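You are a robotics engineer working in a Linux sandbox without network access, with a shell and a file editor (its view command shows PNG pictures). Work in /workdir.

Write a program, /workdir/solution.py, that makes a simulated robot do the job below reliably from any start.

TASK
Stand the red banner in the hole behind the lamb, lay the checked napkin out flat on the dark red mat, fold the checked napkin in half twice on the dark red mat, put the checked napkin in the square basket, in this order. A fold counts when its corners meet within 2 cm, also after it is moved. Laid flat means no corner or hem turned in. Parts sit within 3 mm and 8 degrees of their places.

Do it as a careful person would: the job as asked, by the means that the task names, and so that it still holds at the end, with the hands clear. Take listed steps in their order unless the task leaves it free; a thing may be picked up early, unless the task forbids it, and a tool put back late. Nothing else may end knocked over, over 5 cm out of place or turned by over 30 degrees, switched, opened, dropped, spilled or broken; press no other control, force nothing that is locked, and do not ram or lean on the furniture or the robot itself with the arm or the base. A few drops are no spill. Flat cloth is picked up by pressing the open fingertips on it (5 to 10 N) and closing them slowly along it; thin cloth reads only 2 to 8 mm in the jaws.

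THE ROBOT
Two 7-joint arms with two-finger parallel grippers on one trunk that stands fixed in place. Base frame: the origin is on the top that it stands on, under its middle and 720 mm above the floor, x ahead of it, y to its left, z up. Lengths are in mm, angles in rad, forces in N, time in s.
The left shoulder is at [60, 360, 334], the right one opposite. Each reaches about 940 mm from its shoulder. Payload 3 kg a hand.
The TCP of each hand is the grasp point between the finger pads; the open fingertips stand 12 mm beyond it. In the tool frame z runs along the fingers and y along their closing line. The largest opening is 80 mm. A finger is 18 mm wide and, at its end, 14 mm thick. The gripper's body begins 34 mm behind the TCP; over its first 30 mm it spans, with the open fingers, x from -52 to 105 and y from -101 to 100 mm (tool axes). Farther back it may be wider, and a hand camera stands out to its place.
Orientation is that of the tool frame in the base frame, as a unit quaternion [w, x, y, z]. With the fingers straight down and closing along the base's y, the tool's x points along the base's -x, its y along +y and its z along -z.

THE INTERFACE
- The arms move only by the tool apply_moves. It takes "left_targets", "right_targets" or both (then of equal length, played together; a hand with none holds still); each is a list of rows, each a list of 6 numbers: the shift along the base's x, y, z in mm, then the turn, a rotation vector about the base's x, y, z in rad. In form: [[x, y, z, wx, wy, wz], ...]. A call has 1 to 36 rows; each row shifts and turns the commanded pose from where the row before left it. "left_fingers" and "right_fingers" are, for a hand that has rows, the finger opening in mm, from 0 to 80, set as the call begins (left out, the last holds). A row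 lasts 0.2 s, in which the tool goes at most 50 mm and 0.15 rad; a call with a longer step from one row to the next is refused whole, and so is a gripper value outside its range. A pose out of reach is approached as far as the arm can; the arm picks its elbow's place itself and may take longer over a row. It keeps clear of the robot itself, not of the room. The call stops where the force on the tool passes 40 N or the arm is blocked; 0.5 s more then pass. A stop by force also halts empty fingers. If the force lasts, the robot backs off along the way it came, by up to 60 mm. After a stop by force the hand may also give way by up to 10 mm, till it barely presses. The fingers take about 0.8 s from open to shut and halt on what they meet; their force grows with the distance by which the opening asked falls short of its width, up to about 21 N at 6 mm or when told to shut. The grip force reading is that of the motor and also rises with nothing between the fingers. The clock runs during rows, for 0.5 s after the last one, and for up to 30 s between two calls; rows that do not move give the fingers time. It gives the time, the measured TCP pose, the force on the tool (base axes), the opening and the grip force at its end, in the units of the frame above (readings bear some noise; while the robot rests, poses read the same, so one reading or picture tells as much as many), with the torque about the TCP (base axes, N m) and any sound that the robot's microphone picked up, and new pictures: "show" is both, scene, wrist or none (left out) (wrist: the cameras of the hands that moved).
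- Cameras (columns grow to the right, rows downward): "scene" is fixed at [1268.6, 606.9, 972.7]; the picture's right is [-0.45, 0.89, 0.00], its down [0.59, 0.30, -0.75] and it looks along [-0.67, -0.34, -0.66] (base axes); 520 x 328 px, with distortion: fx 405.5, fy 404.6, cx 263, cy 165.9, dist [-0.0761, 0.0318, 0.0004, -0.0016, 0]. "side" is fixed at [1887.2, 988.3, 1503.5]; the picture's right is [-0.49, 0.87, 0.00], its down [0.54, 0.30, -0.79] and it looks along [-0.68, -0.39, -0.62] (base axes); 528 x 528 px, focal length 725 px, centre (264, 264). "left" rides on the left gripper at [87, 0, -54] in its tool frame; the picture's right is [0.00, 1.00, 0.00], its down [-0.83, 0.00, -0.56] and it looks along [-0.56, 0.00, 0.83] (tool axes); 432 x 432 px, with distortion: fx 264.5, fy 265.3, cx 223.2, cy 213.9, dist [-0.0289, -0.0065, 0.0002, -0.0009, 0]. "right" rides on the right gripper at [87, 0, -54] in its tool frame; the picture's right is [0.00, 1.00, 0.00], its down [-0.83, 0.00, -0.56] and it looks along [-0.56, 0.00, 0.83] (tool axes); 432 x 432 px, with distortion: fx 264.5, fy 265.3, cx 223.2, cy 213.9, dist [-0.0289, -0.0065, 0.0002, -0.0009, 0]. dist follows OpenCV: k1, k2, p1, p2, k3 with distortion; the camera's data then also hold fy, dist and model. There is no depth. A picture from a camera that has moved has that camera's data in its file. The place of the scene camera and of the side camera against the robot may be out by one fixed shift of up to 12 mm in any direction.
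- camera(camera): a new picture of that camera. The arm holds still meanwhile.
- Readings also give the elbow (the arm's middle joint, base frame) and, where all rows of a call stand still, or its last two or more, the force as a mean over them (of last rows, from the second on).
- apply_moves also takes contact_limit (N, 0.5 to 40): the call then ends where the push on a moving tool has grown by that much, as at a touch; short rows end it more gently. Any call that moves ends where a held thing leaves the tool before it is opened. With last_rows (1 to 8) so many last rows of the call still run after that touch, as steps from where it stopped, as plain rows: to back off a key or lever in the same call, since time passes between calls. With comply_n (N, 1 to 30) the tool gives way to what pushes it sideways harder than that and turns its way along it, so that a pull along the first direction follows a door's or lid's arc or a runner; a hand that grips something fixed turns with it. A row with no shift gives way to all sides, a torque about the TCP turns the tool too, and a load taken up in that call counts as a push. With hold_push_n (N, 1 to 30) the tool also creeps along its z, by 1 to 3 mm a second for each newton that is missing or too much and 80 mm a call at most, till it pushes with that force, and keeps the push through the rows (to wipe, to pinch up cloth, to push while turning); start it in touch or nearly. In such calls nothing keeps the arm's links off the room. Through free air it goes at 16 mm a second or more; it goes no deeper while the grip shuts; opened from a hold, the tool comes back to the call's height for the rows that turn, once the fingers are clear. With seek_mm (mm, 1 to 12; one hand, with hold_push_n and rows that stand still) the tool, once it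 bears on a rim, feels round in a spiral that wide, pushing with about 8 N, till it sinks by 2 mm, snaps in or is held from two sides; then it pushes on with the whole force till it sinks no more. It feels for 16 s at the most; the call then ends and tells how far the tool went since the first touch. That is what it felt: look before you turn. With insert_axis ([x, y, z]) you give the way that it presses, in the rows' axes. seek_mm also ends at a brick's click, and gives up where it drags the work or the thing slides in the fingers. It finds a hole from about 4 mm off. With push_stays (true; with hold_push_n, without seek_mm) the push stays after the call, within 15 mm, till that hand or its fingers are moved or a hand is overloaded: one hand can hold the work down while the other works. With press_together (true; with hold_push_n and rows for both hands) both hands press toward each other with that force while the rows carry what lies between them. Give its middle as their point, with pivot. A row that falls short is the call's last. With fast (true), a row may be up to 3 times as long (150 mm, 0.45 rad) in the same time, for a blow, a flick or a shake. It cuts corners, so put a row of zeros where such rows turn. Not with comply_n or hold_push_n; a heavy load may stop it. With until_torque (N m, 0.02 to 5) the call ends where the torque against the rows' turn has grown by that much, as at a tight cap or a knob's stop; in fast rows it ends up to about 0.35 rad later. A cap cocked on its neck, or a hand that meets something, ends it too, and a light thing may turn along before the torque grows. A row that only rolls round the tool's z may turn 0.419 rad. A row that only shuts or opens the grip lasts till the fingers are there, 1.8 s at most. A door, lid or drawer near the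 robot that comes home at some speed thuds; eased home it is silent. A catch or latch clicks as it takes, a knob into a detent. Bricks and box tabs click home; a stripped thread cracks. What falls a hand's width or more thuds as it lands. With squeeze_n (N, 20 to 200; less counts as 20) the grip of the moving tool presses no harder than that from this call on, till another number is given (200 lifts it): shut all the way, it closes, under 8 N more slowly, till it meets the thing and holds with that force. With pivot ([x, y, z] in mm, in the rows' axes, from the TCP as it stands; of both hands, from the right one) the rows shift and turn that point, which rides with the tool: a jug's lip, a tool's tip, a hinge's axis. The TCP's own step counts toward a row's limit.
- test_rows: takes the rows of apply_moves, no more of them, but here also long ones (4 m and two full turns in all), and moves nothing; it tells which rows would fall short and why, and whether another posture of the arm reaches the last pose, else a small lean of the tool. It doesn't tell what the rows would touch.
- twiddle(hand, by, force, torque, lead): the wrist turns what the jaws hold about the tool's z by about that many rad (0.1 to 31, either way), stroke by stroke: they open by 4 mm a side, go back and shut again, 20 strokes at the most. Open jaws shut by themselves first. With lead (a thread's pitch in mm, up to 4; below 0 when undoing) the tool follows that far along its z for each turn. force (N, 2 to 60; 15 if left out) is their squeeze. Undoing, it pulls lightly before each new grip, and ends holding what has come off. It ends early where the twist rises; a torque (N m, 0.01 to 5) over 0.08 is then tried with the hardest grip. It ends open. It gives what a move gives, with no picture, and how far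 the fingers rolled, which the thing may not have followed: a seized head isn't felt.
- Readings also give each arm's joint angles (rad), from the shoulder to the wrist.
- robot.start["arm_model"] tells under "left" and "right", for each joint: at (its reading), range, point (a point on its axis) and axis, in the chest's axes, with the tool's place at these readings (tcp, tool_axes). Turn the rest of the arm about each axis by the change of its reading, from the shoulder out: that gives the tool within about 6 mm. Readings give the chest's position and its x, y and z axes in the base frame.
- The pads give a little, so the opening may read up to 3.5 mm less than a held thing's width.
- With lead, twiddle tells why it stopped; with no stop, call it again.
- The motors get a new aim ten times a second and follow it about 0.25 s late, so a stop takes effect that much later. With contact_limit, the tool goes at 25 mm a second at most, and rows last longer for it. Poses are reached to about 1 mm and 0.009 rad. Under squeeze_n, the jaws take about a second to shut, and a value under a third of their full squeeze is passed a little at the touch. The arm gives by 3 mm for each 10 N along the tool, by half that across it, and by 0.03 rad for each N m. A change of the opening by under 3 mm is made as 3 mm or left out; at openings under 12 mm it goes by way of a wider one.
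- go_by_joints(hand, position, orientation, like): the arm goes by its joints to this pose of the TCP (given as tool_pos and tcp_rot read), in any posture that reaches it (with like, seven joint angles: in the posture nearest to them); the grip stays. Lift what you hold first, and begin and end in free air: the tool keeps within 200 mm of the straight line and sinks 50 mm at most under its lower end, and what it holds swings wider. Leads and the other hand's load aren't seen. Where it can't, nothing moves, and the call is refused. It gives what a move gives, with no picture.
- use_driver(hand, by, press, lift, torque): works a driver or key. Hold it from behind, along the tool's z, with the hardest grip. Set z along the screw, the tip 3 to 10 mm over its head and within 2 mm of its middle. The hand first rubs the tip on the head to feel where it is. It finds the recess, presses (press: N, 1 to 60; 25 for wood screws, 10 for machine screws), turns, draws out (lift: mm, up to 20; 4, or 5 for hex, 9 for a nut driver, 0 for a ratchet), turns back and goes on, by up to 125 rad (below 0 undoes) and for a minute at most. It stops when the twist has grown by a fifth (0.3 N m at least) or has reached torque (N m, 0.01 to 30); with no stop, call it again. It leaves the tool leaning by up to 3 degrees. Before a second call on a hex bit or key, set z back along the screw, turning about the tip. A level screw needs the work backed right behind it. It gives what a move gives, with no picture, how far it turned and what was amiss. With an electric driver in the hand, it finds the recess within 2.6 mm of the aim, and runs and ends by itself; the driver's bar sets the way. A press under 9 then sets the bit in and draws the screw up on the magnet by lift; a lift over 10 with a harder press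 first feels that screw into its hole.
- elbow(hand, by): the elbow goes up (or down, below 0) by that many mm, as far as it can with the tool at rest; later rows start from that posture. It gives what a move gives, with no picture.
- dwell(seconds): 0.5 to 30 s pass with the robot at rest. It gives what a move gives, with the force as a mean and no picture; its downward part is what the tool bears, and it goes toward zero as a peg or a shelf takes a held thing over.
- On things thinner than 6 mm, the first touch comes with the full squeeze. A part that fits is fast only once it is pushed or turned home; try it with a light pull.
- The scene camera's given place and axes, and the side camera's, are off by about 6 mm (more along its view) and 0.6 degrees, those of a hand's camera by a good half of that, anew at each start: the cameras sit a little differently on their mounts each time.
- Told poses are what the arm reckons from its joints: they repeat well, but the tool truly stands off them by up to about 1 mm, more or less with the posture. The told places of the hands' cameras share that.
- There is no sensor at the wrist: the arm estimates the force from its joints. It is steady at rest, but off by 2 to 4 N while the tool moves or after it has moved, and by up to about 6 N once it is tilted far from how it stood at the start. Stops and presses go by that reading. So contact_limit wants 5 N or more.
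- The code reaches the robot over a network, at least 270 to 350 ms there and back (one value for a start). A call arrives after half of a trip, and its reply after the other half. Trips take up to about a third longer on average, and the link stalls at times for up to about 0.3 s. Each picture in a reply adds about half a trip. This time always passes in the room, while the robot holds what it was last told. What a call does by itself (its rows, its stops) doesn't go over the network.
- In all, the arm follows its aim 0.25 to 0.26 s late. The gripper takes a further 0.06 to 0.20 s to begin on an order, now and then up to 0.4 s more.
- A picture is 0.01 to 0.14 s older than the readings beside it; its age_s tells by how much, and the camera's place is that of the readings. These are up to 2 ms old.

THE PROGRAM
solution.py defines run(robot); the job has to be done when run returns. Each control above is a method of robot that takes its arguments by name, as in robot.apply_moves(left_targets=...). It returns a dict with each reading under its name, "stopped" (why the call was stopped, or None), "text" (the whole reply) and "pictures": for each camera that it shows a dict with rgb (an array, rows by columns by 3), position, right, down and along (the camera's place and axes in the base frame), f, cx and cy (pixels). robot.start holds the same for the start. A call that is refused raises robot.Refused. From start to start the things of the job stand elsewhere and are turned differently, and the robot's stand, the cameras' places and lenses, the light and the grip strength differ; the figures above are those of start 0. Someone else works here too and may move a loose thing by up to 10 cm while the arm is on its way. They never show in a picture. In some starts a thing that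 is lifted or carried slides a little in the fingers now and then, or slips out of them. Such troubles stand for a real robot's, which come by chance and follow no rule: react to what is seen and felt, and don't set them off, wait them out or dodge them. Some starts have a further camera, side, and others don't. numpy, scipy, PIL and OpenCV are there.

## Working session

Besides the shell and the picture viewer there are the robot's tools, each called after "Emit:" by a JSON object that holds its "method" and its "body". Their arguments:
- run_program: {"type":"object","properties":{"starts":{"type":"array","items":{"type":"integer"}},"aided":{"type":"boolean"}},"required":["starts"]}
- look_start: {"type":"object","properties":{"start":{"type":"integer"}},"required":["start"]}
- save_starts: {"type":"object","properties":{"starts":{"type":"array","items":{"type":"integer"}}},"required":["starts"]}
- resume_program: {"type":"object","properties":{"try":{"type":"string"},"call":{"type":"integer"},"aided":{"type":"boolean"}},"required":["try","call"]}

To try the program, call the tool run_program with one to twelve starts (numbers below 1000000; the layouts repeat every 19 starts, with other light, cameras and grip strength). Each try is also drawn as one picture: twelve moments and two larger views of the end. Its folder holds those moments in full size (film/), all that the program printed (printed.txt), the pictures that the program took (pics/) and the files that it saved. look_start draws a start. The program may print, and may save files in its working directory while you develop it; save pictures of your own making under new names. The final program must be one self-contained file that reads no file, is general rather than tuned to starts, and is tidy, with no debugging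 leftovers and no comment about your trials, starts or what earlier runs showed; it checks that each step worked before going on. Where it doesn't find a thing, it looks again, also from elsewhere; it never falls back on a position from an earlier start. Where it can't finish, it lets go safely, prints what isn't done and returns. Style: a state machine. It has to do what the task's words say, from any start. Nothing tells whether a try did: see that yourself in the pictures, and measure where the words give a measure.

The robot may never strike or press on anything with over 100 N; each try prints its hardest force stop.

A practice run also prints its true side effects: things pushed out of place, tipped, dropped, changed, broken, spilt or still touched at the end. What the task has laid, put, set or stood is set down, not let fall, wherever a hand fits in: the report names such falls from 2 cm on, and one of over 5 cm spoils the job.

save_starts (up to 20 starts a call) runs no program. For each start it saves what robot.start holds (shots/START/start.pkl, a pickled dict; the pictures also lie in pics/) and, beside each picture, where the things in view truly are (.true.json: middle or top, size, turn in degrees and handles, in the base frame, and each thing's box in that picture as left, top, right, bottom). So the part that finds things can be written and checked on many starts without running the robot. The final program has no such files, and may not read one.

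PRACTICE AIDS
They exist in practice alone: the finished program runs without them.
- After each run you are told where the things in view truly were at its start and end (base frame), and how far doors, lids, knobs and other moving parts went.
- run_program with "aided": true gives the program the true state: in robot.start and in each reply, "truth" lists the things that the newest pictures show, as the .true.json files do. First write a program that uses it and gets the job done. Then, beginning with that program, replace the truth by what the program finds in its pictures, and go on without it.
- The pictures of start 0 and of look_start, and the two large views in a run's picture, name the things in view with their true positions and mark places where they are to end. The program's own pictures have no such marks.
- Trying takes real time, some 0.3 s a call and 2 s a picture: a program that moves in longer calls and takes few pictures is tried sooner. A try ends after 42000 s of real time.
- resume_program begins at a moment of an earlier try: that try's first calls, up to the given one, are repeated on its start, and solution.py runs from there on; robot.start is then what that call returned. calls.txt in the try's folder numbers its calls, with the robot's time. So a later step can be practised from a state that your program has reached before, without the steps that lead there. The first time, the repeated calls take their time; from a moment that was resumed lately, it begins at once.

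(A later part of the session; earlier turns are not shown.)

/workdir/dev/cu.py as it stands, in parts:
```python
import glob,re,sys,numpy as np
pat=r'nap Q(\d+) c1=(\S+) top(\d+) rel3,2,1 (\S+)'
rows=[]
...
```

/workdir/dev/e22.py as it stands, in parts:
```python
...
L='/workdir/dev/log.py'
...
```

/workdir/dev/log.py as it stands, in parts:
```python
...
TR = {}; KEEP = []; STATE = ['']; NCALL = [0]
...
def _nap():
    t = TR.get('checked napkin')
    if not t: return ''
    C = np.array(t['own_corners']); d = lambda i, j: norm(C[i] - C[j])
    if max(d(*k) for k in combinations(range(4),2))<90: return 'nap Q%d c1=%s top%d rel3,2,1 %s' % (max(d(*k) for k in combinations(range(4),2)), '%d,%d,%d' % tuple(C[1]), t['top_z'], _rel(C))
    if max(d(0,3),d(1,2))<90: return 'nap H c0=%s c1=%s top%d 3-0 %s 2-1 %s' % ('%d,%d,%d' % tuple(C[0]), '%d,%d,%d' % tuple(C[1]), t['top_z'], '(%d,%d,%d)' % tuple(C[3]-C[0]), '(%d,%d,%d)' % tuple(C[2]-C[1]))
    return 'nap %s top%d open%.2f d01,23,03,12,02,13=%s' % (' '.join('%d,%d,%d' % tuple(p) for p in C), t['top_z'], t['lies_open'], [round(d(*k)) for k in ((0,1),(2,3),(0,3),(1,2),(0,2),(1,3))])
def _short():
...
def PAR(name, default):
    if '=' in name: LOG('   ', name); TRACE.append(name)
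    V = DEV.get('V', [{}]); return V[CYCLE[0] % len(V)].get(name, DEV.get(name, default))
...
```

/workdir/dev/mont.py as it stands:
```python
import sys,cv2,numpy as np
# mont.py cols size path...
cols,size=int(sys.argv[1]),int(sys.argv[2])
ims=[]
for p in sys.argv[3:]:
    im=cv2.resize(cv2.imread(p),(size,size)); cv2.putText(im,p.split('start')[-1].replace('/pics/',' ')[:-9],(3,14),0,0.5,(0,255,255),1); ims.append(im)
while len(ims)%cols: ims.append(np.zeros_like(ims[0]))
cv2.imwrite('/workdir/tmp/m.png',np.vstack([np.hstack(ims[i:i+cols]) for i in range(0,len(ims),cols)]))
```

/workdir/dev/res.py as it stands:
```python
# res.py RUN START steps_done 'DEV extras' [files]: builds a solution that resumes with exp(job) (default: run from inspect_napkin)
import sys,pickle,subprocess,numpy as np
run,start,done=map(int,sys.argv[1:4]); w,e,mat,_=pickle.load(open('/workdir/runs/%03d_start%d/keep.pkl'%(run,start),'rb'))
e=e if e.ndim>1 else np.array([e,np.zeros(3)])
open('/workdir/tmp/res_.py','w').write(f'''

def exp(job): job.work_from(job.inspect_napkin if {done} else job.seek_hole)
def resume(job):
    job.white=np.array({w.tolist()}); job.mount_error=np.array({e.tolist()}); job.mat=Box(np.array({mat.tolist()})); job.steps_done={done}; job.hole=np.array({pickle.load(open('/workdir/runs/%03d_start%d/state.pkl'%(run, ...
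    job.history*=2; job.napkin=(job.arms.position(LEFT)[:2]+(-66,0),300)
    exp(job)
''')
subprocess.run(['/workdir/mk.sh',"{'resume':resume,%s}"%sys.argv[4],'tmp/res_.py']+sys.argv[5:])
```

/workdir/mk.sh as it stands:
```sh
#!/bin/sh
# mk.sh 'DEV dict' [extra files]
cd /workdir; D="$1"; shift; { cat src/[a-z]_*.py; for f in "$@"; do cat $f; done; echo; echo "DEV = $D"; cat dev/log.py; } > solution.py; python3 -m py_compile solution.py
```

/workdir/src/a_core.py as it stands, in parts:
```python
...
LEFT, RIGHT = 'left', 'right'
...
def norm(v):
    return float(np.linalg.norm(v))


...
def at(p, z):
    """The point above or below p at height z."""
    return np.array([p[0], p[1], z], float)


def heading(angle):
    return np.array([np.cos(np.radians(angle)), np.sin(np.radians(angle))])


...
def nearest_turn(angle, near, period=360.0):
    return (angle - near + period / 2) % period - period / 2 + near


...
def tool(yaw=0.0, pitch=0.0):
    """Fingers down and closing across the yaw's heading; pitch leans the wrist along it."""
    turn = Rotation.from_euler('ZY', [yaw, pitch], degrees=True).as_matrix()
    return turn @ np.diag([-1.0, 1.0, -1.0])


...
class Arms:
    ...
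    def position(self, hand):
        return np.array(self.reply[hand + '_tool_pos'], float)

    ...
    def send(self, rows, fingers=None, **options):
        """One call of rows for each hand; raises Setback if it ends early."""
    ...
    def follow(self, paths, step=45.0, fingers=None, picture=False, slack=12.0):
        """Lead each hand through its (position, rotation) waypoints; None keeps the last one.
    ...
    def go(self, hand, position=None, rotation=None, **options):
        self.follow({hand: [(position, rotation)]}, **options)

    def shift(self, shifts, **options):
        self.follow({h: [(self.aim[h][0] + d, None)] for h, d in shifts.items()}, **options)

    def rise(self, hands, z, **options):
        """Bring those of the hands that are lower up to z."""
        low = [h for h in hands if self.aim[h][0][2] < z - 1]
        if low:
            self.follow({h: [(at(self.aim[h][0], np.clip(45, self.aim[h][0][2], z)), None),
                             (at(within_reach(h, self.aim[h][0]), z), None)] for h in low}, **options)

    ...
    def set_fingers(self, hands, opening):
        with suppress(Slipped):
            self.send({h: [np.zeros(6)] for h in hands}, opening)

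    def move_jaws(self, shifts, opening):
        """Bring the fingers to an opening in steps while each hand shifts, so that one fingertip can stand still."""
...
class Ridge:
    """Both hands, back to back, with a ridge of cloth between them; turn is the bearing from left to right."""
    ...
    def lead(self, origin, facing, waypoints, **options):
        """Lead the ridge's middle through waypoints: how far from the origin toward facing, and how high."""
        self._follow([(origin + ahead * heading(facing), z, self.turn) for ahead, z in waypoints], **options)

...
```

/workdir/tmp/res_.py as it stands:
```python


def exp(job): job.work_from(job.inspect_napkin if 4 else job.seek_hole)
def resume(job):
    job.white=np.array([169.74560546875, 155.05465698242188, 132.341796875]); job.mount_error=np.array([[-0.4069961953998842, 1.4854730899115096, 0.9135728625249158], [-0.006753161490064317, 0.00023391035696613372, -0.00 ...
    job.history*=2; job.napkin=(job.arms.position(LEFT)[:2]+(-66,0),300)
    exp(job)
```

Emit:
{"method": "resume_program", "body": {"try": "182_start390", "call": 125, "aided": true}}

```text
start 390: the program ran to its end; ended at 401 s after 7 calls; force stops 0; side effects: napkin basket was pushed out of place; picture: runs/186_start390/film.png
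truly, at the start (base frame, mm): plaster lamb middle [241.0, 214.0, 40.0], turned 162.0 degrees; easter banner middle [447.0, 212.0, 73.0], turned -98.0 degrees; checked napkin middle [599.0, 322.0, 11.0], its own corners [[504.0, 440.0, 1.0], [507.0, 224.0, 1.0], [690.0, 192.0, 1.0], [683.0, 427.0, 1.0]], 48% lying open; dark red mat top [405.0, -152.0, 4.0], turned -91.0 degrees; square basket top [361.0, 413.0, 5.0], turned -90.0 degrees; square basket middle [361.0, 413.0, 15.0], turned -90.0 degrees; banner block middle [451.0, 239.0, 12.0], turned -98.0 degrees; white egg middle [546.0, 742.0, 71.0], turned 0.0 degrees; dark red mat middle [405.0, -152.0, 2.0], turned -91.0 degrees; white egg middle [494.0, 794.0, 71.0], turned 0.0 degrees; dye bowl middle [290.0, 750.0, 80.0], turned 0.0 degrees; boiled egg tray middle [520.0, 820.0, 50.0], turned 90.0 degrees
truly, at the end (base frame, mm): plaster lamb middle [241.0, 214.0, 40.0], turned 162.0 degrees; easter banner middle [304.0, 182.0, 71.0], turned -42.0 degrees; checked napkin middle [594.0, 37.0, 20.0], its own corners [[506.0, 35.0, 14.0], [495.0, 29.0, 26.0], [501.0, 27.0, 12.0], [506.0, 28.0, 10.0]], 24% lying open; dark red mat top [405.0, -152.0, 4.0], turned -91.0 degrees; square basket top [602.0, 35.0, 9.0], turned -131.0 degrees; square basket middle [602.0, 35.0, 19.0], turned -131.0 degrees; dark red mat middle [405.0, -152.0, 2.0], turned -91.0 degrees; banner block middle [450.0, 239.0, 12.0], turned -98.0 degrees; small t-shirt middle [369.0, -584.0, 52.0], its own corners (two of the hem, then the upper outer ends) [[479.0, -559.0, 55.0], [476.0, -634.0, 49.0], [397.0, -651.0, 51.0], [400.0, -521.0, 52.0]], the middle of its top edge [480.0, -582.0, 51.0], 29% lying open; folded t-shirt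 middle [376.0, -582.0, 31.0], turned -89.0 degrees; folded t-shirt middle [387.0, -589.0, 10.0], turned -91.0 degrees
open w44 Q21 c1=498,30,30 top42  (-2,-4,-5)(-8,-2,-2)(-6,4,15)
t=400 real 23
```

Emit:
{"method": "resume_program", "body": {"try": "180_start374", "call": 158, "aided": true}}

```text
start 374: the program ran to its end; ended at 519 s after 7 calls; force stops 0; side effects: napkin basket was pushed out of place; picture: runs/187_start374/film.png
truly, at the start (base frame, mm): plaster lamb middle [285.0, 226.0, 40.0], turned -171.0 degrees; easter banner middle [445.0, 206.0, 73.0], turned -69.0 degrees; checked napkin middle [599.0, 322.0, 11.0], its own corners [[504.0, 440.0, 1.0], [507.0, 224.0, 1.0], [690.0, 192.0, 1.0], [683.0, 427.0, 1.0]], 48% lying open; dark red mat top [447.0, -157.0, 4.0], turned -90.0 degrees; square basket top [361.0, 413.0, 5.0], turned -90.0 degrees; square basket middle [361.0, 413.0, 15.0], turned -90.0 degrees; white egg middle [546.0, 742.0, 71.0], turned 0.0 degrees; banner block middle [435.0, 232.0, 12.0], turned -69.0 degrees; dark red mat middle [447.0, -157.0, 2.0], turned -90.0 degrees; dye bowl middle [290.0, 750.0, 80.0], turned 0.0 degrees; boiled egg tray middle [520.0, 820.0, 50.0], turned 90.0 degrees
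truly, at the end (base frame, mm): plaster lamb middle [286.0, 226.0, 40.0], turned -171.0 degrees; easter banner middle [355.0, 221.0, 71.0], turned -25.0 degrees; checked napkin middle [571.0, 38.0, 20.0], its own corners [[484.0, 37.0, 10.0], [476.0, 20.0, 26.0], [487.0, 20.0, 12.0], [483.0, 26.0, 10.0]], 24% lying open; dark red mat top [447.0, -157.0, 4.0], turned -90.0 degrees; square basket top [584.0, 37.0, 9.0], turned -131.0 degrees; square basket middle [584.0, 37.0, 19.0], turned -131.0 degrees; dark red mat middle [447.0, -157.0, 2.0], turned -90.0 degrees; banner block middle [435.0, 231.0, 12.0], turned -68.0 degrees; small t-shirt middle [369.0, -584.0, 52.0], its own corners (two of the hem, then the upper outer ends) [[479.0, -559.0, 55.0], [476.0, -634.0, 49.0], [397.0, -651.0, 51.0], [400.0, -521.0, 52.0]], the middle of its top edge [480.0, -582.0, 51.0], 29% lying open; folded t-shirt middle [376.0, -582.0, 31.0], turned -89.0 degrees; folded t-shirt middle [387.0, -589.0, 10.0], turned -91.0 degrees
open w43 Q25 c1=477,22,29 top41  (-8,-7,1)(-10,-14,2)(-16,-6,19)
t=519 real 21
```

```bash
cd /workdir; python3 dev/mont.py 3 520 $(ls runs/186_*/pics/*_left.png | tail -3) $(ls runs/187_*/pics/*_left.png | tail -3)
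```

```text
(no output)
```

View /workdir/tmp/m.png

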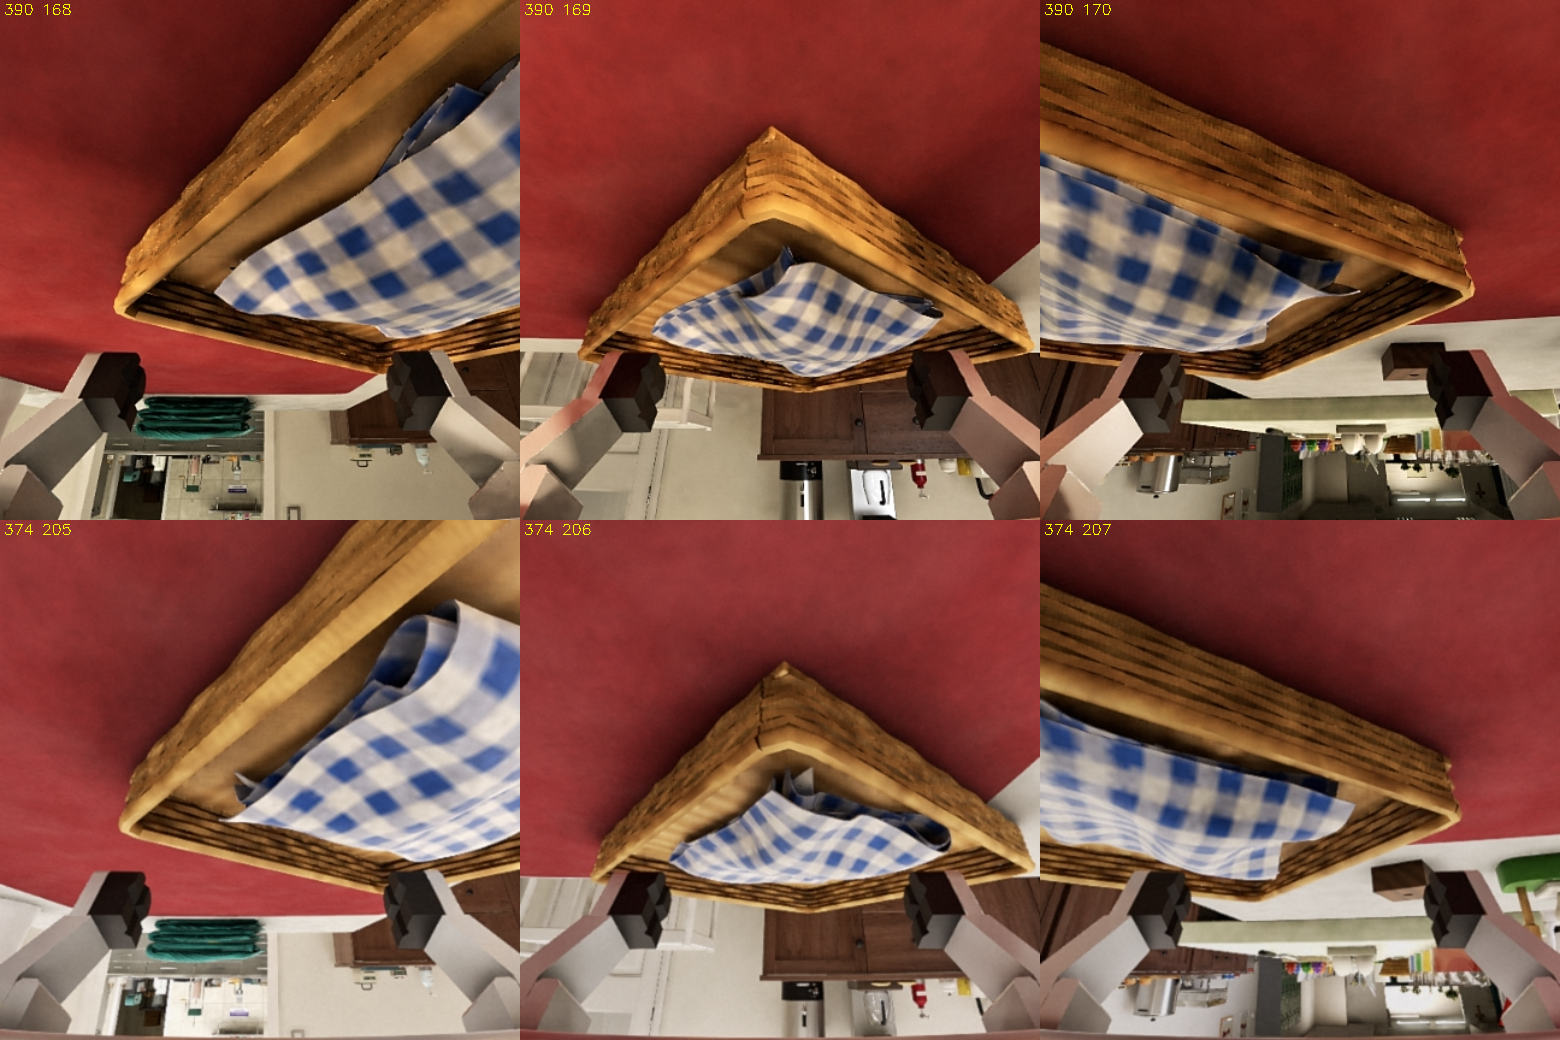

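```bash
cd /workdir; sed -n '/def pat/,/^def lay/p' dev/x64.py | cut -c1-200; for t in 182_start390 182_start399 179_start371 179_start366 179_start363 174_start312 177_start344 174_start306; do echo $t $(sed -n '/== take_open/,$p' runs/$t/log.txt | grep -E '20[3-6]\.[0-9]\] .*\|' | head -1 | cut -c1-130); done; for s in 374 383 385; do echo $s; awk '{d=$2-p; p=$2; if (d>7.5) printf "%s:%.1f ", $1, d}' runs/180_start$s/calls.txt; echo; done; sed -n '/PEEK hang/,/PEEK back/p' runs/182_start390/log.txt | grep '#' | cut -c1-120
```

```text
def pat(self, tip, course, h):
    g = 9 + 12; p = tip - 4 * heading(course)
    self.arms.follow({LEFT: [(at(p, g + 45), tool(course + 180)), (None, None), (None, None), (None, None)]}, fingers=0, step=15)
    self.arms.follow({LEFT: [(at(p, g + 26), None), (at(p, g + h), None), (None, None), (at(p, g + 45), None)]}, step=[6, 2, 1, 4])
_lay = Job.lay_in_basket
def lay_in_basket(self):
182_start390 #116 t354 l [462.3, -29.9, 204.6] F[0, -1, 1] w2.7 j-0.6 | r [551.3, -115.4, 205.1] F[0, 0, 0] w1.5 j0.3
182_start399 #115 t362 l [461.4, -30.3, 204.0] F[0, 0, 1] w2.7 j-0.7 | r [551.0, -120.4, 205.4] F[-2, 1, 1] w2.2 j-0.4
179_start371 #111 t361 l [470.3, -28.6, 204.4] F[-2, 1, 4] w3.2 j-0.6 | r [553.8, -121.8, 205.3] F[2, -1, 0] w1.6 j-0.4
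179_start366 #113 t368 l [459.9, -34.3, 205.1] F[-1, -1, 0] w2.5 j-0.6 | r [548.7, -125.8, 205.8] F[0, -1, 0] w1.9 j0.3
179_start363 #121 t385 l [460.1, -30.9, 205.1] F[0, -1, 1] w2.4 j-0.7 | r [542.7, -115.8, 204.8] F[-1, -1, -2] w2.0 j0.3
174_start312 #111 t353 l [459.6, -34.5, 204.7] F[0, -2, -2] w1.9 j-0.6 | r [547.3, -124.9, 204.6] F[-2, -2, 1] w1.9 j-0.4
177_start344 #116 t381 l [464.6, -31.4, 204.5] F[0, -1, 0] w2.9 j-0.7 | r [549.6, -120.5, 205.7] F[-2, -1, 0] w2.1 j-0.4
174_start306 #113 t354 l [460.2, -31.0, 204.2] F[1, 0, -1] w1.9 j-0.7 | r [553.1, -121.3, 205.2] F[1, 0, 1] w1.9 j0.3
374
40:8.1 134:7.8 153:8.0 173:8.0 
383
40:8.0 92:8.0 112:8.0 139:8.0 
385
40:8.1 93:8.1 113:8.1 149:8.0 
  #118 t363 l [558.9, 83.5, 114.6] F[-1, 0, 1] w2.7 j-0.4 | r [652.2, 1.1, 116.5] F[0, 2, 1] w1.5 j0.3 
  #119 t368 l [512.6, 29.7, 26.2] F[-1, -2, 2] w2.7 j-0.3 | r [606.2, -51.9, 26.8] F[0, 2, 1] w1.5 j0.3 
  #120 t369 l [512.5, 29.8, 26.0] F[-1, -2, 2] w2.7 j-0.3 
  #121 t371 r [605.9, -52.1, 26.5] F[0, 2, 0] w23.6 j0.3 
  #122 t372 r [605.1, -52.2, 99.0] F[1, 1, 0] w23.6 j0.4 
  #123 t374 r [666.1, -104.5, 149.8] F[-1, 2, 0] w23.6 j0.3 
  #124 t375 l [512.4, 30.2, 24.7] F[0, 0, 3] w2.7 j-0.4 
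  #125 t376 l [512.5, 30.1, 24.7] F[0, 0, 3] w2.7 j-0.4 
```

```bash
cd /workdir; cat > dev/x67.py <<'EOF'

def say(job, tag):
    job.arms.send({LEFT: [np.zeros(6)]}, show='scene'); print(tag, '%.2f' % TR['checked napkin']['lies_open'], _nap()[4:].replace('rel3,2,1', ''))
def exp(job):
    arms = job.arms; say(job, 'hang')
    t = TR['square basket']; d = arms.position(RIGHT) - arms.position(LEFT)
    centre, facing, floor = np.array(t['centre'][:2]), nearest_turn(t['yaw'], 45, 90), 9
    ridge = Ridge(arms, norm(d) - 2 + PAR('wide', 0), facing - 90, -20, splay=25)
    descent = PAR('desc', [(75, 205), (80, 175), (80, 175), (70, 155), (20, 125), (-32, 85), (-57, 45), (-62, floor + 18)])
    ridge.lead(centre, facing, descent, step=[12] * 3 + [8] * (len(descent) - 4) + [3])
    arms.set_fingers([RIGHT], 24)
    arms.rise([RIGHT], 100)
    arms.shift({RIGHT: at(80 * heading(ridge.turn), 50)})
    arms.go(LEFT, at(arms.aim[LEFT][0][:2] + PAR('inw', 0) * heading(facing - 45), floor + PAR('z', 16)), tool(facing - 45, PAR('pitch', 5)), step=3)
    p = arms.aim[LEFT][0][:2]
    arms.set_fingers([LEFT], 44)
    arms.rise([LEFT], 55, step=15); arms.send({LEFT: [np.zeros(6)] * 8}); say(job, 'free')
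    for k, h, w in PAR('pats', []):
        q = p + k * heading(facing - 45); R = tool(facing - 45)
        arms.follow({LEFT: [(at(q, 75), R), (None, None), (None, None), (None, None)]}, fingers=0, step=15)
        arms.follow({LEFT: [(at(q, floor + 12 + h), None), (None, None)]}, step=4)
        if w: arms.move_jaws({LEFT: np.zeros(3)}, w)
        arms.rise([LEFT], 70, step=10); arms.send({LEFT: [np.zeros(6)] * 8}); say(job, 'pat%d,%d,%d' % (k, h, w))
EOF
python3 dev/res.py 182 390 4 "'wide':12,'pats':[(45,7,0),(45,6,50)]" dev/x67.py
```

```text
(no output)
```

Emit:
{"method": "resume_program", "body": {"try": "182_start390", "call": 116, "aided": true}}

```text
start 390: the program ran to its end; ended at 413 s after 25 calls; force stops 0; side effects: napkin basket was pushed out of place; picture: runs/188_start390/film.png
truly, at the start (base frame, mm): plaster lamb middle [241.0, 214.0, 40.0], turned 162.0 degrees; easter banner middle [447.0, 212.0, 73.0], turned -98.0 degrees; checked napkin middle [599.0, 322.0, 11.0], its own corners [[504.0, 440.0, 1.0], [507.0, 224.0, 1.0], [690.0, 192.0, 1.0], [683.0, 427.0, 1.0]], 48% lying open; dark red mat top [405.0, -152.0, 4.0], turned -91.0 degrees; square basket top [361.0, 413.0, 5.0], turned -90.0 degrees; square basket middle [361.0, 413.0, 15.0], turned -90.0 degrees; banner block middle [451.0, 239.0, 12.0], turned -98.0 degrees; white egg middle [546.0, 742.0, 71.0], turned 0.0 degrees; dark red mat middle [405.0, -152.0, 2.0], turned -91.0 degrees; white egg middle [494.0, 794.0, 71.0], turned 0.0 degrees; dye bowl middle [290.0, 750.0, 80.0], turned 0.0 degrees; boiled egg tray middle [520.0, 820.0, 50.0], turned 90.0 degrees
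truly, at the end (base frame, mm): plaster lamb middle [241.0, 214.0, 40.0], turned 162.0 degrees; easter banner middle [304.0, 182.0, 71.0], turned -42.0 degrees; checked napkin middle [591.0, 32.0, 18.0], its own corners [[505.0, 18.0, 10.0], [497.0, 21.0, 28.0], [498.0, 3.0, 18.0], [507.0, -2.0, 10.0]], 25% lying open; dark red mat top [405.0, -152.0, 4.0], turned -91.0 degrees; square basket top [602.0, 35.0, 9.0], turned -131.0 degrees; square basket middle [602.0, 35.0, 19.0], turned -131.0 degrees; banner block middle [450.0, 239.0, 12.0], turned -98.0 degrees; dark red mat middle [405.0, -152.0, 2.0], turned -91.0 degrees
hang 0.13 Q21 c1=453,-26,210 top233  (1,-2,-7)(-1,1,-5)(-3,7,12)
free 0.22 Q21 c1=500,33,30 top46  (-2,-4,-2)(-8,-5,4)(-1,4,18)
pat45,7,0 0.25 Q28 c1=496,36,25 top37  (-8,-8,0)(-11,-1,8)(2,13,15)
pat45,6,50 0.25 Q30 c1=497,21,28 top36  (-13,-16,0)(-16,-6,8)(-4,8,18)
t=412 real 116
```

Emit:
{"method": "resume_program", "body": {"try": "180_start374", "call": 152, "aided": true}}

```text
start 374: the program ran to its end; ended at 535 s after 25 calls; force stops 0; side effects: napkin basket was pushed out of place; picture: runs/189_start374/film.png
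truly, at the start (base frame, mm): plaster lamb middle [285.0, 226.0, 40.0], turned -171.0 degrees; easter banner middle [445.0, 206.0, 73.0], turned -69.0 degrees; checked napkin middle [599.0, 322.0, 11.0], its own corners [[504.0, 440.0, 1.0], [507.0, 224.0, 1.0], [690.0, 192.0, 1.0], [683.0, 427.0, 1.0]], 48% lying open; dark red mat top [447.0, -157.0, 4.0], turned -90.0 degrees; square basket top [361.0, 413.0, 5.0], turned -90.0 degrees; square basket middle [361.0, 413.0, 15.0], turned -90.0 degrees; white egg middle [546.0, 742.0, 71.0], turned 0.0 degrees; banner block middle [435.0, 232.0, 12.0], turned -69.0 degrees; dark red mat middle [447.0, -157.0, 2.0], turned -90.0 degrees; dye bowl middle [290.0, 750.0, 80.0], turned 0.0 degrees; boiled egg tray middle [520.0, 820.0, 50.0], turned 90.0 degrees
truly, at the end (base frame, mm): plaster lamb middle [286.0, 226.0, 40.0], turned -171.0 degrees; easter banner middle [355.0, 221.0, 71.0], turned -25.0 degrees; checked napkin middle [572.0, 43.0, 18.0], its own corners [[479.0, 35.0, 10.0], [502.0, 41.0, 16.0], [485.0, 10.0, 12.0], [477.0, 16.0, 10.0]], 24% lying open; dark red mat top [447.0, -157.0, 4.0], turned -90.0 degrees; square basket top [584.0, 37.0, 9.0], turned -131.0 degrees; square basket middle [584.0, 37.0, 19.0], turned -131.0 degrees; banner block middle [435.0, 231.0, 12.0], turned -68.0 degrees; dark red mat middle [447.0, -157.0, 2.0], turned -90.0 degrees
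hang 0.15 Q30 c1=440,-30,218 top231  (-3,3,8)(-2,-1,8)(-11,5,28)
free 0.23 Q19 c1=472,28,22 top42  (-8,-8,0)(-6,-13,1)(-15,-5,12)
pat45,7,0 0.24 Q55 c1=510,49,38 top59  (-14,-11,0)(-12,-22,2)(34,-13,28)
pat45,6,50 0.24 Q35 c1=502,41,16 top36  (-15,-12,0)(-13,-22,2)(21,-12,6)
t=535 real 174
```

Emit:
{"method": "resume_program", "body": {"try": "179_start371", "call": 111, "aided": true}}

```text
start 371: the program ran to its end; ended at 416 s after 25 calls; force stops 0; side effects: napkin basket was pushed out of place; picture: runs/190_start371/film.png
truly, at the start (base frame, mm): plaster lamb middle [241.0, 214.0, 40.0], turned 162.0 degrees; easter banner middle [447.0, 212.0, 73.0], turned -98.0 degrees; checked napkin middle [599.0, 322.0, 11.0], its own corners [[504.0, 440.0, 1.0], [507.0, 224.0, 1.0], [690.0, 192.0, 1.0], [683.0, 427.0, 1.0]], 48% lying open; dark red mat top [405.0, -152.0, 4.0], turned -91.0 degrees; square basket top [361.0, 413.0, 5.0], turned -90.0 degrees; square basket middle [361.0, 413.0, 15.0], turned -90.0 degrees; banner block middle [451.0, 239.0, 12.0], turned -98.0 degrees; white egg middle [546.0, 742.0, 71.0], turned 0.0 degrees; dye bowl middle [290.0, 750.0, 80.0], turned 0.0 degrees; boiled egg tray middle [520.0, 820.0, 50.0], turned 90.0 degrees; dark red mat middle [405.0, -152.0, 2.0], turned -91.0 degrees; white egg middle [546.0, 846.0, 71.0], turned 0.0 degrees
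truly, at the end (base frame, mm): plaster lamb middle [241.0, 215.0, 40.0], turned 162.0 degrees; easter banner middle [307.0, 187.0, 71.0], turned -32.0 degrees; checked napkin middle [588.0, 15.0, 17.0], its own corners [[499.0, 27.0, 10.0], [492.0, 3.0, 15.0], [497.0, 5.0, 15.0], [501.0, 9.0, 10.0]], 24% lying open; dark red mat top [405.0, -152.0, 4.0], turned -91.0 degrees; square basket top [612.0, 23.0, 9.0], turned -136.0 degrees; square basket middle [612.0, 23.0, 19.0], turned -136.0 degrees; banner block middle [452.0, 238.0, 12.0], turned -99.0 degrees; dark red mat middle [405.0, -152.0, 2.0], turned -91.0 degrees
hang 0.14 Q15 c1=466,-26,197 top230  (1,-6,1)(-3,4,12)(0,1,7)
free 0.22 Q22 c1=501,24,16 top49  (-7,-11,0)(-17,-14,4)(-18,-4,6)
pat45,7,0 0.23 Q21 c1=492,15,13 top45  (-10,-13,0)(-15,-11,3)(-20,-8,3)
pat45,6,50 0.24 Q25 c1=492,3,15 top31  (-11,-14,0)(-17,-14,5)(-22,-12,5)
t=416 real 120
```

Emit:
{"method": "resume_program", "body": {"try": "179_start366", "call": 113, "aided": true}}

```text
start 366: the program ran to its end; ended at 423 s after 25 calls; force stops 0; side effects: napkin basket was pushed out of place; picture: runs/191_start366/film.png
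truly, at the start (base frame, mm): plaster lamb middle [269.0, 225.0, 40.0], turned 163.0 degrees; easter banner middle [439.0, 226.0, 73.0], turned -88.0 degrees; checked napkin middle [599.0, 322.0, 11.0], its own corners [[504.0, 440.0, 1.0], [507.0, 224.0, 1.0], [690.0, 192.0, 1.0], [683.0, 427.0, 1.0]], 48% lying open; dark red mat top [398.0, -149.0, 4.0], turned -90.0 degrees; square basket top [361.0, 413.0, 5.0], turned -90.0 degrees; square basket middle [361.0, 413.0, 15.0], turned -90.0 degrees; banner block middle [438.0, 254.0, 12.0], turned -88.0 degrees; white egg middle [546.0, 742.0, 71.0], turned 0.0 degrees; dark red mat middle [398.0, -149.0, 2.0], turned -90.0 degrees; white egg middle [494.0, 794.0, 71.0], turned 0.0 degrees; dye bowl middle [290.0, 750.0, 80.0], turned 0.0 degrees
truly, at the end (base frame, mm): plaster lamb middle [269.0, 225.0, 40.0], turned 163.0 degrees; easter banner middle [335.0, 197.0, 71.0], turned -34.0 degrees; checked napkin middle [592.0, 37.0, 15.0], its own corners [[498.0, 59.0, 15.0], [528.0, 51.0, 23.0], [491.0, 49.0, 10.0], [500.0, 49.0, 10.0]], 26% lying open; dark red mat top [398.0, -149.0, 4.0], turned -90.0 degrees; square basket top [601.0, 26.0, 9.0], turned -134.0 degrees; square basket middle [601.0, 26.0, 19.0], turned -134.0 degrees; dark red mat middle [398.0, -149.0, 2.0], turned -90.0 degrees; banner block middle [438.0, 253.0, 12.0], turned -88.0 degrees
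hang 0.13 Q28 c1=447,-34,216 top225  (3,-10,-4)(-1,-1,-7)(-8,8,16)
free 0.25 Q48 c1=494,19,57 top63  (0,-7,-7)(-5,-2,-4)(-12,-5,40)
pat45,7,0 0.26 Q76 c1=539,30,73 top83  (-5,-8,-6)(-10,-3,-4)(28,-30,57)
pat45,6,50 0.26 Q39 c1=528,51,23 top38  (-6,-8,-5)(-12,-2,-5)(16,-27,8)
t=423 real 165
```

```bash
cd /workdir; sed -i "s/tool(facing - 45, PAR('pitch', 5))/tool(facing - PAR('yaw', 45), PAR('pitch', 5))/; s/arms.set_fingers(\[LEFT\], 44)/arms.set_fingers([LEFT], PAR('w', 44))/" dev/x67.py; python3 dev/res.py 182 390 4 "'wide':6,'pitch':-22,'yaw':55,'z':19,'w':40" dev/x67.py; cat > dev/cu2.py <<'EOF'
import glob,re,sys,numpy as np
pat=r'nap Q(\d+) c1=(\S+) top(\d+) rel3,2,1 (\S+)'
rows=[]
for d in sorted(glob.glob('/workdir/runs/*_start*')):
    n=int(d.split('/')[-1][:3])
    if not int(sys.argv[1])<=n<=int(sys.argv[2]) or n in(171,175,181): continue
    try: L=open(d+'/log.txt').read()
    except: continue
    i=L.find('== take_open_edge')
    if i<0: continue
    j=L.find('== check_corners',i); a=re.findall(pat,L[j:]) if j>0 else []; b=re.findall(pat,L[:i])
    if a and b: rows.append((eval(b[-1][1])[2],int(a[0][0]),eval(b[0][1])[2]))
for z in sorted({r[0] for r in rows}): print(z,[str(r[1])+'c'*(r[2]>11) for r in sorted(rows) if r[0]==z])
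EOF
python3 dev/cu2.py 160 182
```

```text
7 ['12c', '13', '13']
8 ['11', '11', '12', '20', '23']
9 ['7', '10', '12', '12', '13', '15', '19']
10 ['13', '13', '14', '16', '17']
11 ['10', '11', '17', '19', '36c']
12 ['13c', '14', '15']
13 ['11', '13', '13', '15', '16']
14 ['36c']
15 ['11', '16', '27']
16 ['17']
17 ['12', '17', '18']
18 ['22']
19 ['13']
20 ['11c', '23', '28c']
22 ['14c', '15c']
23 ['14c', '16c', '21c']
24 ['20c']
28 ['17c']
31 ['34c']
```

Emit:
{"method": "resume_program", "body": {"try": "182_start390", "call": 116, "aided": true}}

```text
start 390: the program ran to its end; ended at 380 s after 11 calls; force stops 0; side effects: napkin basket was pushed out of place; checked napkin is still touched; picture: runs/192_start390/film.png
truly, at the start (base frame, mm): plaster lamb middle [241.0, 214.0, 40.0], turned 162.0 degrees; easter banner middle [447.0, 212.0, 73.0], turned -98.0 degrees; checked napkin middle [599.0, 322.0, 11.0], its own corners [[504.0, 440.0, 1.0], [507.0, 224.0, 1.0], [690.0, 192.0, 1.0], [683.0, 427.0, 1.0]], 48% lying open; dark red mat top [405.0, -152.0, 4.0], turned -91.0 degrees; square basket top [361.0, 413.0, 5.0], turned -90.0 degrees; square basket middle [361.0, 413.0, 15.0], turned -90.0 degrees; banner block middle [451.0, 239.0, 12.0], turned -98.0 degrees; white egg middle [546.0, 742.0, 71.0], turned 0.0 degrees; dark red mat middle [405.0, -152.0, 2.0], turned -91.0 degrees; white egg middle [494.0, 794.0, 71.0], turned 0.0 degrees; dye bowl middle [290.0, 750.0, 80.0], turned 0.0 degrees; boiled egg tray middle [520.0, 820.0, 50.0], turned 90.0 degrees
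truly, at the end (base frame, mm): plaster lamb middle [241.0, 214.0, 40.0], turned 162.0 degrees; easter banner middle [304.0, 182.0, 71.0], turned -42.0 degrees; checked napkin middle [596.0, 34.0, 24.0], its own corners [[517.0, 35.0, 10.0], [501.0, 33.0, 32.0], [505.0, 26.0, 10.0], [512.0, 25.0, 10.0]], 23% lying open; dark red mat top [405.0, -152.0, 4.0], turned -91.0 degrees; square basket top [602.0, 35.0, 9.0], turned -131.0 degrees; square basket middle [602.0, 35.0, 19.0], turned -131.0 degrees; dark red mat middle [405.0, -152.0, 2.0], turned -91.0 degrees; banner block middle [450.0, 239.0, 12.0], turned -98.0 degrees
hang 0.13 Q21 c1=453,-26,210 top233  (1,-2,-7)(-1,1,-5)(-3,7,12)
free 0.23 Q27 c1=501,33,32 top49  (-11,-4,0)(-15,2,0)(-13,10,22)
t=380 real 75
```

Emit:
{"method": "resume_program", "body": {"try": "180_start374", "call": 152, "aided": true}}

```text
start 374: the program ran to its end; ended at 502 s after 11 calls; force stops 0; side effects: napkin basket was pushed out of place; checked napkin is still touched; picture: runs/193_start374/film.png
truly, at the start (base frame, mm): plaster lamb middle [285.0, 226.0, 40.0], turned -171.0 degrees; easter banner middle [445.0, 206.0, 73.0], turned -69.0 degrees; checked napkin middle [599.0, 322.0, 11.0], its own corners [[504.0, 440.0, 1.0], [507.0, 224.0, 1.0], [690.0, 192.0, 1.0], [683.0, 427.0, 1.0]], 48% lying open; dark red mat top [447.0, -157.0, 4.0], turned -90.0 degrees; square basket top [361.0, 413.0, 5.0], turned -90.0 degrees; square basket middle [361.0, 413.0, 15.0], turned -90.0 degrees; white egg middle [546.0, 742.0, 71.0], turned 0.0 degrees; banner block middle [435.0, 232.0, 12.0], turned -69.0 degrees; dark red mat middle [447.0, -157.0, 2.0], turned -90.0 degrees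; dye bowl middle [290.0, 750.0, 80.0], turned 0.0 degrees; boiled egg tray middle [520.0, 820.0, 50.0], turned 90.0 degrees
truly, at the end (base frame, mm): plaster lamb middle [286.0, 226.0, 40.0], turned -171.0 degrees; easter banner middle [355.0, 221.0, 71.0], turned -25.0 degrees; checked napkin middle [569.0, 40.0, 24.0], its own corners [[486.0, 40.0, 10.0], [477.0, 37.0, 30.0], [490.0, 27.0, 10.0], [483.0, 30.0, 10.0]], 23% lying open; dark red mat top [447.0, -157.0, 4.0], turned -90.0 degrees; square basket top [584.0, 37.0, 9.0], turned -131.0 degrees; square basket middle [584.0, 37.0, 19.0], turned -131.0 degrees; dark red mat middle [447.0, -157.0, 2.0], turned -90.0 degrees; banner block middle [435.0, 231.0, 12.0], turned -68.0 degrees
hang 0.15 Q30 c1=440,-30,218 top231  (-3,3,8)(-2,-1,8)(-11,5,28)
free 0.23 Q25 c1=477,37,30 top64  (-9,-5,0)(-6,-12,0)(-8,4,20)
t=502 real 82
```

Emit:
{"method": "resume_program", "body": {"try": "179_start371", "call": 111, "aided": true}}

```text
start 371: the program ran to its end; ended at 387 s after 11 calls; force stops 0; side effects: napkin basket was pushed out of place; checked napkin is still touched; picture: runs/194_start371/film.png
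truly, at the start (base frame, mm): plaster lamb middle [241.0, 214.0, 40.0], turned 162.0 degrees; easter banner middle [447.0, 212.0, 73.0], turned -98.0 degrees; checked napkin middle [599.0, 322.0, 11.0], its own corners [[504.0, 440.0, 1.0], [507.0, 224.0, 1.0], [690.0, 192.0, 1.0], [683.0, 427.0, 1.0]], 48% lying open; dark red mat top [405.0, -152.0, 4.0], turned -91.0 degrees; square basket top [361.0, 413.0, 5.0], turned -90.0 degrees; square basket middle [361.0, 413.0, 15.0], turned -90.0 degrees; banner block middle [451.0, 239.0, 12.0], turned -98.0 degrees; white egg middle [546.0, 742.0, 71.0], turned 0.0 degrees; dye bowl middle [290.0, 750.0, 80.0], turned 0.0 degrees; boiled egg tray middle [520.0, 820.0, 50.0], turned 90.0 degrees; dark red mat middle [405.0, -152.0, 2.0], turned -91.0 degrees; white egg middle [546.0, 846.0, 71.0], turned 0.0 degrees
truly, at the end (base frame, mm): plaster lamb middle [241.0, 215.0, 40.0], turned 162.0 degrees; easter banner middle [307.0, 187.0, 71.0], turned -32.0 degrees; checked napkin middle [591.0, 19.0, 25.0], its own corners [[522.0, 35.0, 10.0], [506.0, 12.0, 46.0], [510.0, 20.0, 20.0], [521.0, 25.0, 10.0]], 21% lying open; dark red mat top [405.0, -152.0, 4.0], turned -91.0 degrees; square basket top [612.0, 23.0, 9.0], turned -136.0 degrees; square basket middle [612.0, 23.0, 19.0], turned -136.0 degrees; dark red mat middle [405.0, -152.0, 2.0], turned -91.0 degrees; banner block middle [452.0, 238.0, 12.0], turned -99.0 degrees
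hang 0.14 Q15 c1=466,-26,197 top230  (1,-6,1)(-3,4,12)(0,1,7)
free 0.21 Q45 c1=506,12,46 top65  (-8,-6,0)(-19,-2,10)(-28,-5,36)
t=387 real 82
```

Emit:
{"method": "resume_program", "body": {"try": "179_start366", "call": 113, "aided": true}}

```text
start 366: the program ran to its end; ended at 395 s after 11 calls; force stops 0; side effects: napkin basket was pushed out of place; checked napkin is still touched; picture: runs/195_start366/film.png
truly, at the start (base frame, mm): plaster lamb middle [269.0, 225.0, 40.0], turned 163.0 degrees; easter banner middle [439.0, 226.0, 73.0], turned -88.0 degrees; checked napkin middle [599.0, 322.0, 11.0], its own corners [[504.0, 440.0, 1.0], [507.0, 224.0, 1.0], [690.0, 192.0, 1.0], [683.0, 427.0, 1.0]], 48% lying open; dark red mat top [398.0, -149.0, 4.0], turned -90.0 degrees; square basket top [361.0, 413.0, 5.0], turned -90.0 degrees; square basket middle [361.0, 413.0, 15.0], turned -90.0 degrees; banner block middle [438.0, 254.0, 12.0], turned -88.0 degrees; white egg middle [546.0, 742.0, 71.0], turned 0.0 degrees; dark red mat middle [398.0, -149.0, 2.0], turned -90.0 degrees; white egg middle [494.0, 794.0, 71.0], turned 0.0 degrees; dye bowl middle [290.0, 750.0, 80.0], turned 0.0 degrees
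truly, at the end (base frame, mm): plaster lamb middle [269.0, 225.0, 40.0], turned 163.0 degrees; easter banner middle [335.0, 197.0, 71.0], turned -34.0 degrees; checked napkin middle [591.0, 18.0, 20.0], its own corners [[506.0, 34.0, 10.0], [493.0, 18.0, 42.0], [498.0, 27.0, 19.0], [509.0, 32.0, 12.0]], 24% lying open; dark red mat top [398.0, -149.0, 4.0], turned -90.0 degrees; square basket top [601.0, 26.0, 9.0], turned -134.0 degrees; square basket middle [601.0, 26.0, 19.0], turned -134.0 degrees; dark red mat middle [398.0, -149.0, 2.0], turned -90.0 degrees; banner block middle [438.0, 253.0, 12.0], turned -88.0 degrees
hang 0.13 Q28 c1=447,-34,216 top225  (3,-10,-4)(-1,-1,-7)(-8,8,16)
free 0.24 Q38 c1=493,18,42 top54  (1,-4,2)(-11,1,9)(-21,-2,32)
t=394 real 83
```

```bash
cd /workdir; sed -i "s/arms.rise(\[LEFT\], 55, step=15)/arms.rise([LEFT], 100, step=15)/" dev/x67.py; python3 dev/res.py 182 390 4 "'wide':6,'pitch':30,'z':17" dev/x67.py
```

```text
(no output)
```

Emit:
{"method": "resume_program", "body": {"try": "182_start390", "call": 116, "aided": true}}

```text
start 390: the program ran to its end; ended at 382 s after 11 calls; force stops 0; side effects: napkin basket was pushed out of place; picture: runs/196_start390/film.png
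truly, at the start (base frame, mm): plaster lamb middle [241.0, 214.0, 40.0], turned 162.0 degrees; easter banner middle [447.0, 212.0, 73.0], turned -98.0 degrees; checked napkin middle [599.0, 322.0, 11.0], its own corners [[504.0, 440.0, 1.0], [507.0, 224.0, 1.0], [690.0, 192.0, 1.0], [683.0, 427.0, 1.0]], 48% lying open; dark red mat top [405.0, -152.0, 4.0], turned -91.0 degrees; square basket top [361.0, 413.0, 5.0], turned -90.0 degrees; square basket middle [361.0, 413.0, 15.0], turned -90.0 degrees; banner block middle [451.0, 239.0, 12.0], turned -98.0 degrees; white egg middle [546.0, 742.0, 71.0], turned 0.0 degrees; dark red mat middle [405.0, -152.0, 2.0], turned -91.0 degrees; white egg middle [494.0, 794.0, 71.0], turned 0.0 degrees; dye bowl middle [290.0, 750.0, 80.0], turned 0.0 degrees; boiled egg tray middle [520.0, 820.0, 50.0], turned 90.0 degrees
truly, at the end (base frame, mm): plaster lamb middle [241.0, 214.0, 40.0], turned 162.0 degrees; easter banner middle [304.0, 182.0, 71.0], turned -42.0 degrees; checked napkin middle [588.0, 34.0, 20.0], its own corners [[500.0, 29.0, 16.0], [491.0, 27.0, 28.0], [496.0, 23.0, 15.0], [501.0, 22.0, 11.0]], 24% lying open; dark red mat top [405.0, -152.0, 4.0], turned -91.0 degrees; square basket top [602.0, 35.0, 9.0], turned -131.0 degrees; square basket middle [602.0, 35.0, 19.0], turned -131.0 degrees; dark red mat middle [405.0, -152.0, 2.0], turned -91.0 degrees; banner block middle [450.0, 239.0, 12.0], turned -98.0 degrees
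hang 0.13 Q21 c1=453,-26,210 top233  (1,-2,-7)(-1,1,-5)(-3,7,12)
free 0.24 Q20 c1=491,27,28 top39  (-4,-6,-5)(-7,-1,-1)(-8,5,12)
t=382 real 76
```

Emit:
{"method": "resume_program", "body": {"try": "180_start374", "call": 152, "aided": true}}

```text
start 374: the program ran to its end; ended at 504 s after 11 calls; force stops 0; side effects: napkin basket was pushed out of place; picture: runs/197_start374/film.png
truly, at the start (base frame, mm): plaster lamb middle [285.0, 226.0, 40.0], turned -171.0 degrees; easter banner middle [445.0, 206.0, 73.0], turned -69.0 degrees; checked napkin middle [599.0, 322.0, 11.0], its own corners [[504.0, 440.0, 1.0], [507.0, 224.0, 1.0], [690.0, 192.0, 1.0], [683.0, 427.0, 1.0]], 48% lying open; dark red mat top [447.0, -157.0, 4.0], turned -90.0 degrees; square basket top [361.0, 413.0, 5.0], turned -90.0 degrees; square basket middle [361.0, 413.0, 15.0], turned -90.0 degrees; white egg middle [546.0, 742.0, 71.0], turned 0.0 degrees; banner block middle [435.0, 232.0, 12.0], turned -69.0 degrees; dark red mat middle [447.0, -157.0, 2.0], turned -90.0 degrees; dye bowl middle [290.0, 750.0, 80.0], turned 0.0 degrees; boiled egg tray middle [520.0, 820.0, 50.0], turned 90.0 degrees
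truly, at the end (base frame, mm): plaster lamb middle [286.0, 226.0, 40.0], turned -171.0 degrees; easter banner middle [355.0, 221.0, 71.0], turned -25.0 degrees; checked napkin middle [567.0, 43.0, 20.0], its own corners [[477.0, 39.0, 11.0], [473.0, 23.0, 26.0], [482.0, 24.0, 12.0], [477.0, 31.0, 13.0]], 23% lying open; dark red mat top [447.0, -157.0, 4.0], turned -90.0 degrees; square basket top [584.0, 37.0, 9.0], turned -131.0 degrees; square basket middle [584.0, 37.0, 19.0], turned -131.0 degrees; dark red mat middle [447.0, -157.0, 2.0], turned -90.0 degrees; banner block middle [435.0, 231.0, 12.0], turned -68.0 degrees
hang 0.15 Q30 c1=440,-30,218 top231  (-3,3,8)(-2,-1,8)(-11,5,28)
free 0.23 Q22 c1=473,23,26 top39  (-6,-6,2)(-7,-14,1)(-14,-8,15)
t=504 real 77
```

Emit:
{"method": "resume_program", "body": {"try": "179_start371", "call": 111, "aided": true}}

```text
start 371: the program ran to its end; ended at 389 s after 11 calls; force stops 0; side effects: napkin basket was pushed out of place; picture: runs/198_start371/film.png
truly, at the start (base frame, mm): plaster lamb middle [241.0, 214.0, 40.0], turned 162.0 degrees; easter banner middle [447.0, 212.0, 73.0], turned -98.0 degrees; checked napkin middle [599.0, 322.0, 11.0], its own corners [[504.0, 440.0, 1.0], [507.0, 224.0, 1.0], [690.0, 192.0, 1.0], [683.0, 427.0, 1.0]], 48% lying open; dark red mat top [405.0, -152.0, 4.0], turned -91.0 degrees; square basket top [361.0, 413.0, 5.0], turned -90.0 degrees; square basket middle [361.0, 413.0, 15.0], turned -90.0 degrees; banner block middle [451.0, 239.0, 12.0], turned -98.0 degrees; white egg middle [546.0, 742.0, 71.0], turned 0.0 degrees; dye bowl middle [290.0, 750.0, 80.0], turned 0.0 degrees; boiled egg tray middle [520.0, 820.0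, 50.0], turned 90.0 degrees; dark red mat middle [405.0, -152.0, 2.0], turned -91.0 degrees; white egg middle [546.0, 846.0, 71.0], turned 0.0 degrees
truly, at the end (base frame, mm): plaster lamb middle [241.0, 215.0, 40.0], turned 162.0 degrees; easter banner middle [307.0, 187.0, 71.0], turned -32.0 degrees; checked napkin middle [589.0, 24.0, 21.0], its own corners [[508.0, 31.0, 15.0], [496.0, 19.0, 21.0], [506.0, 12.0, 22.0], [510.0, 26.0, 11.0]], 22% lying open; dark red mat top [405.0, -152.0, 4.0], turned -91.0 degrees; square basket top [612.0, 23.0, 9.0], turned -136.0 degrees; square basket middle [612.0, 23.0, 19.0], turned -136.0 degrees; dark red mat middle [405.0, -152.0, 2.0], turned -91.0 degrees; banner block middle [452.0, 238.0, 12.0], turned -99.0 degrees
hang 0.14 Q15 c1=466,-26,197 top230  (1,-6,1)(-3,4,12)(0,1,7)
free 0.22 Q20 c1=496,19,21 top45  (-2,-5,-4)(-15,-12,7)(-17,0,6)
t=389 real 81
```

Emit:
{"method": "resume_program", "body": {"try": "179_start366", "call": 113, "aided": true}}

```text
start 366: the program ran to its end; ended at 396 s after 11 calls; force stops 0; side effects: napkin basket was pushed out of place; picture: runs/199_start366/film.png
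truly, at the start (base frame, mm): plaster lamb middle [269.0, 225.0, 40.0], turned 163.0 degrees; easter banner middle [439.0, 226.0, 73.0], turned -88.0 degrees; checked napkin middle [599.0, 322.0, 11.0], its own corners [[504.0, 440.0, 1.0], [507.0, 224.0, 1.0], [690.0, 192.0, 1.0], [683.0, 427.0, 1.0]], 48% lying open; dark red mat top [398.0, -149.0, 4.0], turned -90.0 degrees; square basket top [361.0, 413.0, 5.0], turned -90.0 degrees; square basket middle [361.0, 413.0, 15.0], turned -90.0 degrees; banner block middle [438.0, 254.0, 12.0], turned -88.0 degrees; white egg middle [546.0, 742.0, 71.0], turned 0.0 degrees; dark red mat middle [398.0, -149.0, 2.0], turned -90.0 degrees; white egg middle [494.0, 794.0, 71.0], turned 0.0 degrees; dye bowl middle [290.0, 750.0, 80.0], turned 0.0 degrees
truly, at the end (base frame, mm): plaster lamb middle [269.0, 225.0, 40.0], turned 163.0 degrees; easter banner middle [335.0, 197.0, 71.0], turned -34.0 degrees; checked napkin middle [589.0, 18.0, 18.0], its own corners [[501.0, 31.0, 19.0], [490.0, 27.0, 30.0], [494.0, 26.0, 13.0], [505.0, 26.0, 10.0]], 25% lying open; dark red mat top [398.0, -149.0, 4.0], turned -90.0 degrees; square basket top [601.0, 26.0, 9.0], turned -134.0 degrees; square basket middle [601.0, 26.0, 19.0], turned -134.0 degrees; dark red mat middle [398.0, -149.0, 2.0], turned -90.0 degrees; banner block middle [438.0, 253.0, 12.0], turned -88.0 degrees
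hang 0.13 Q28 c1=447,-34,216 top225  (3,-10,-4)(-1,-1,-7)(-8,8,16)
free 0.25 Q25 c1=490,27,30 top37  (-1,-6,-9)(-8,1,-6)(-11,5,11)
t=396 real 81
```

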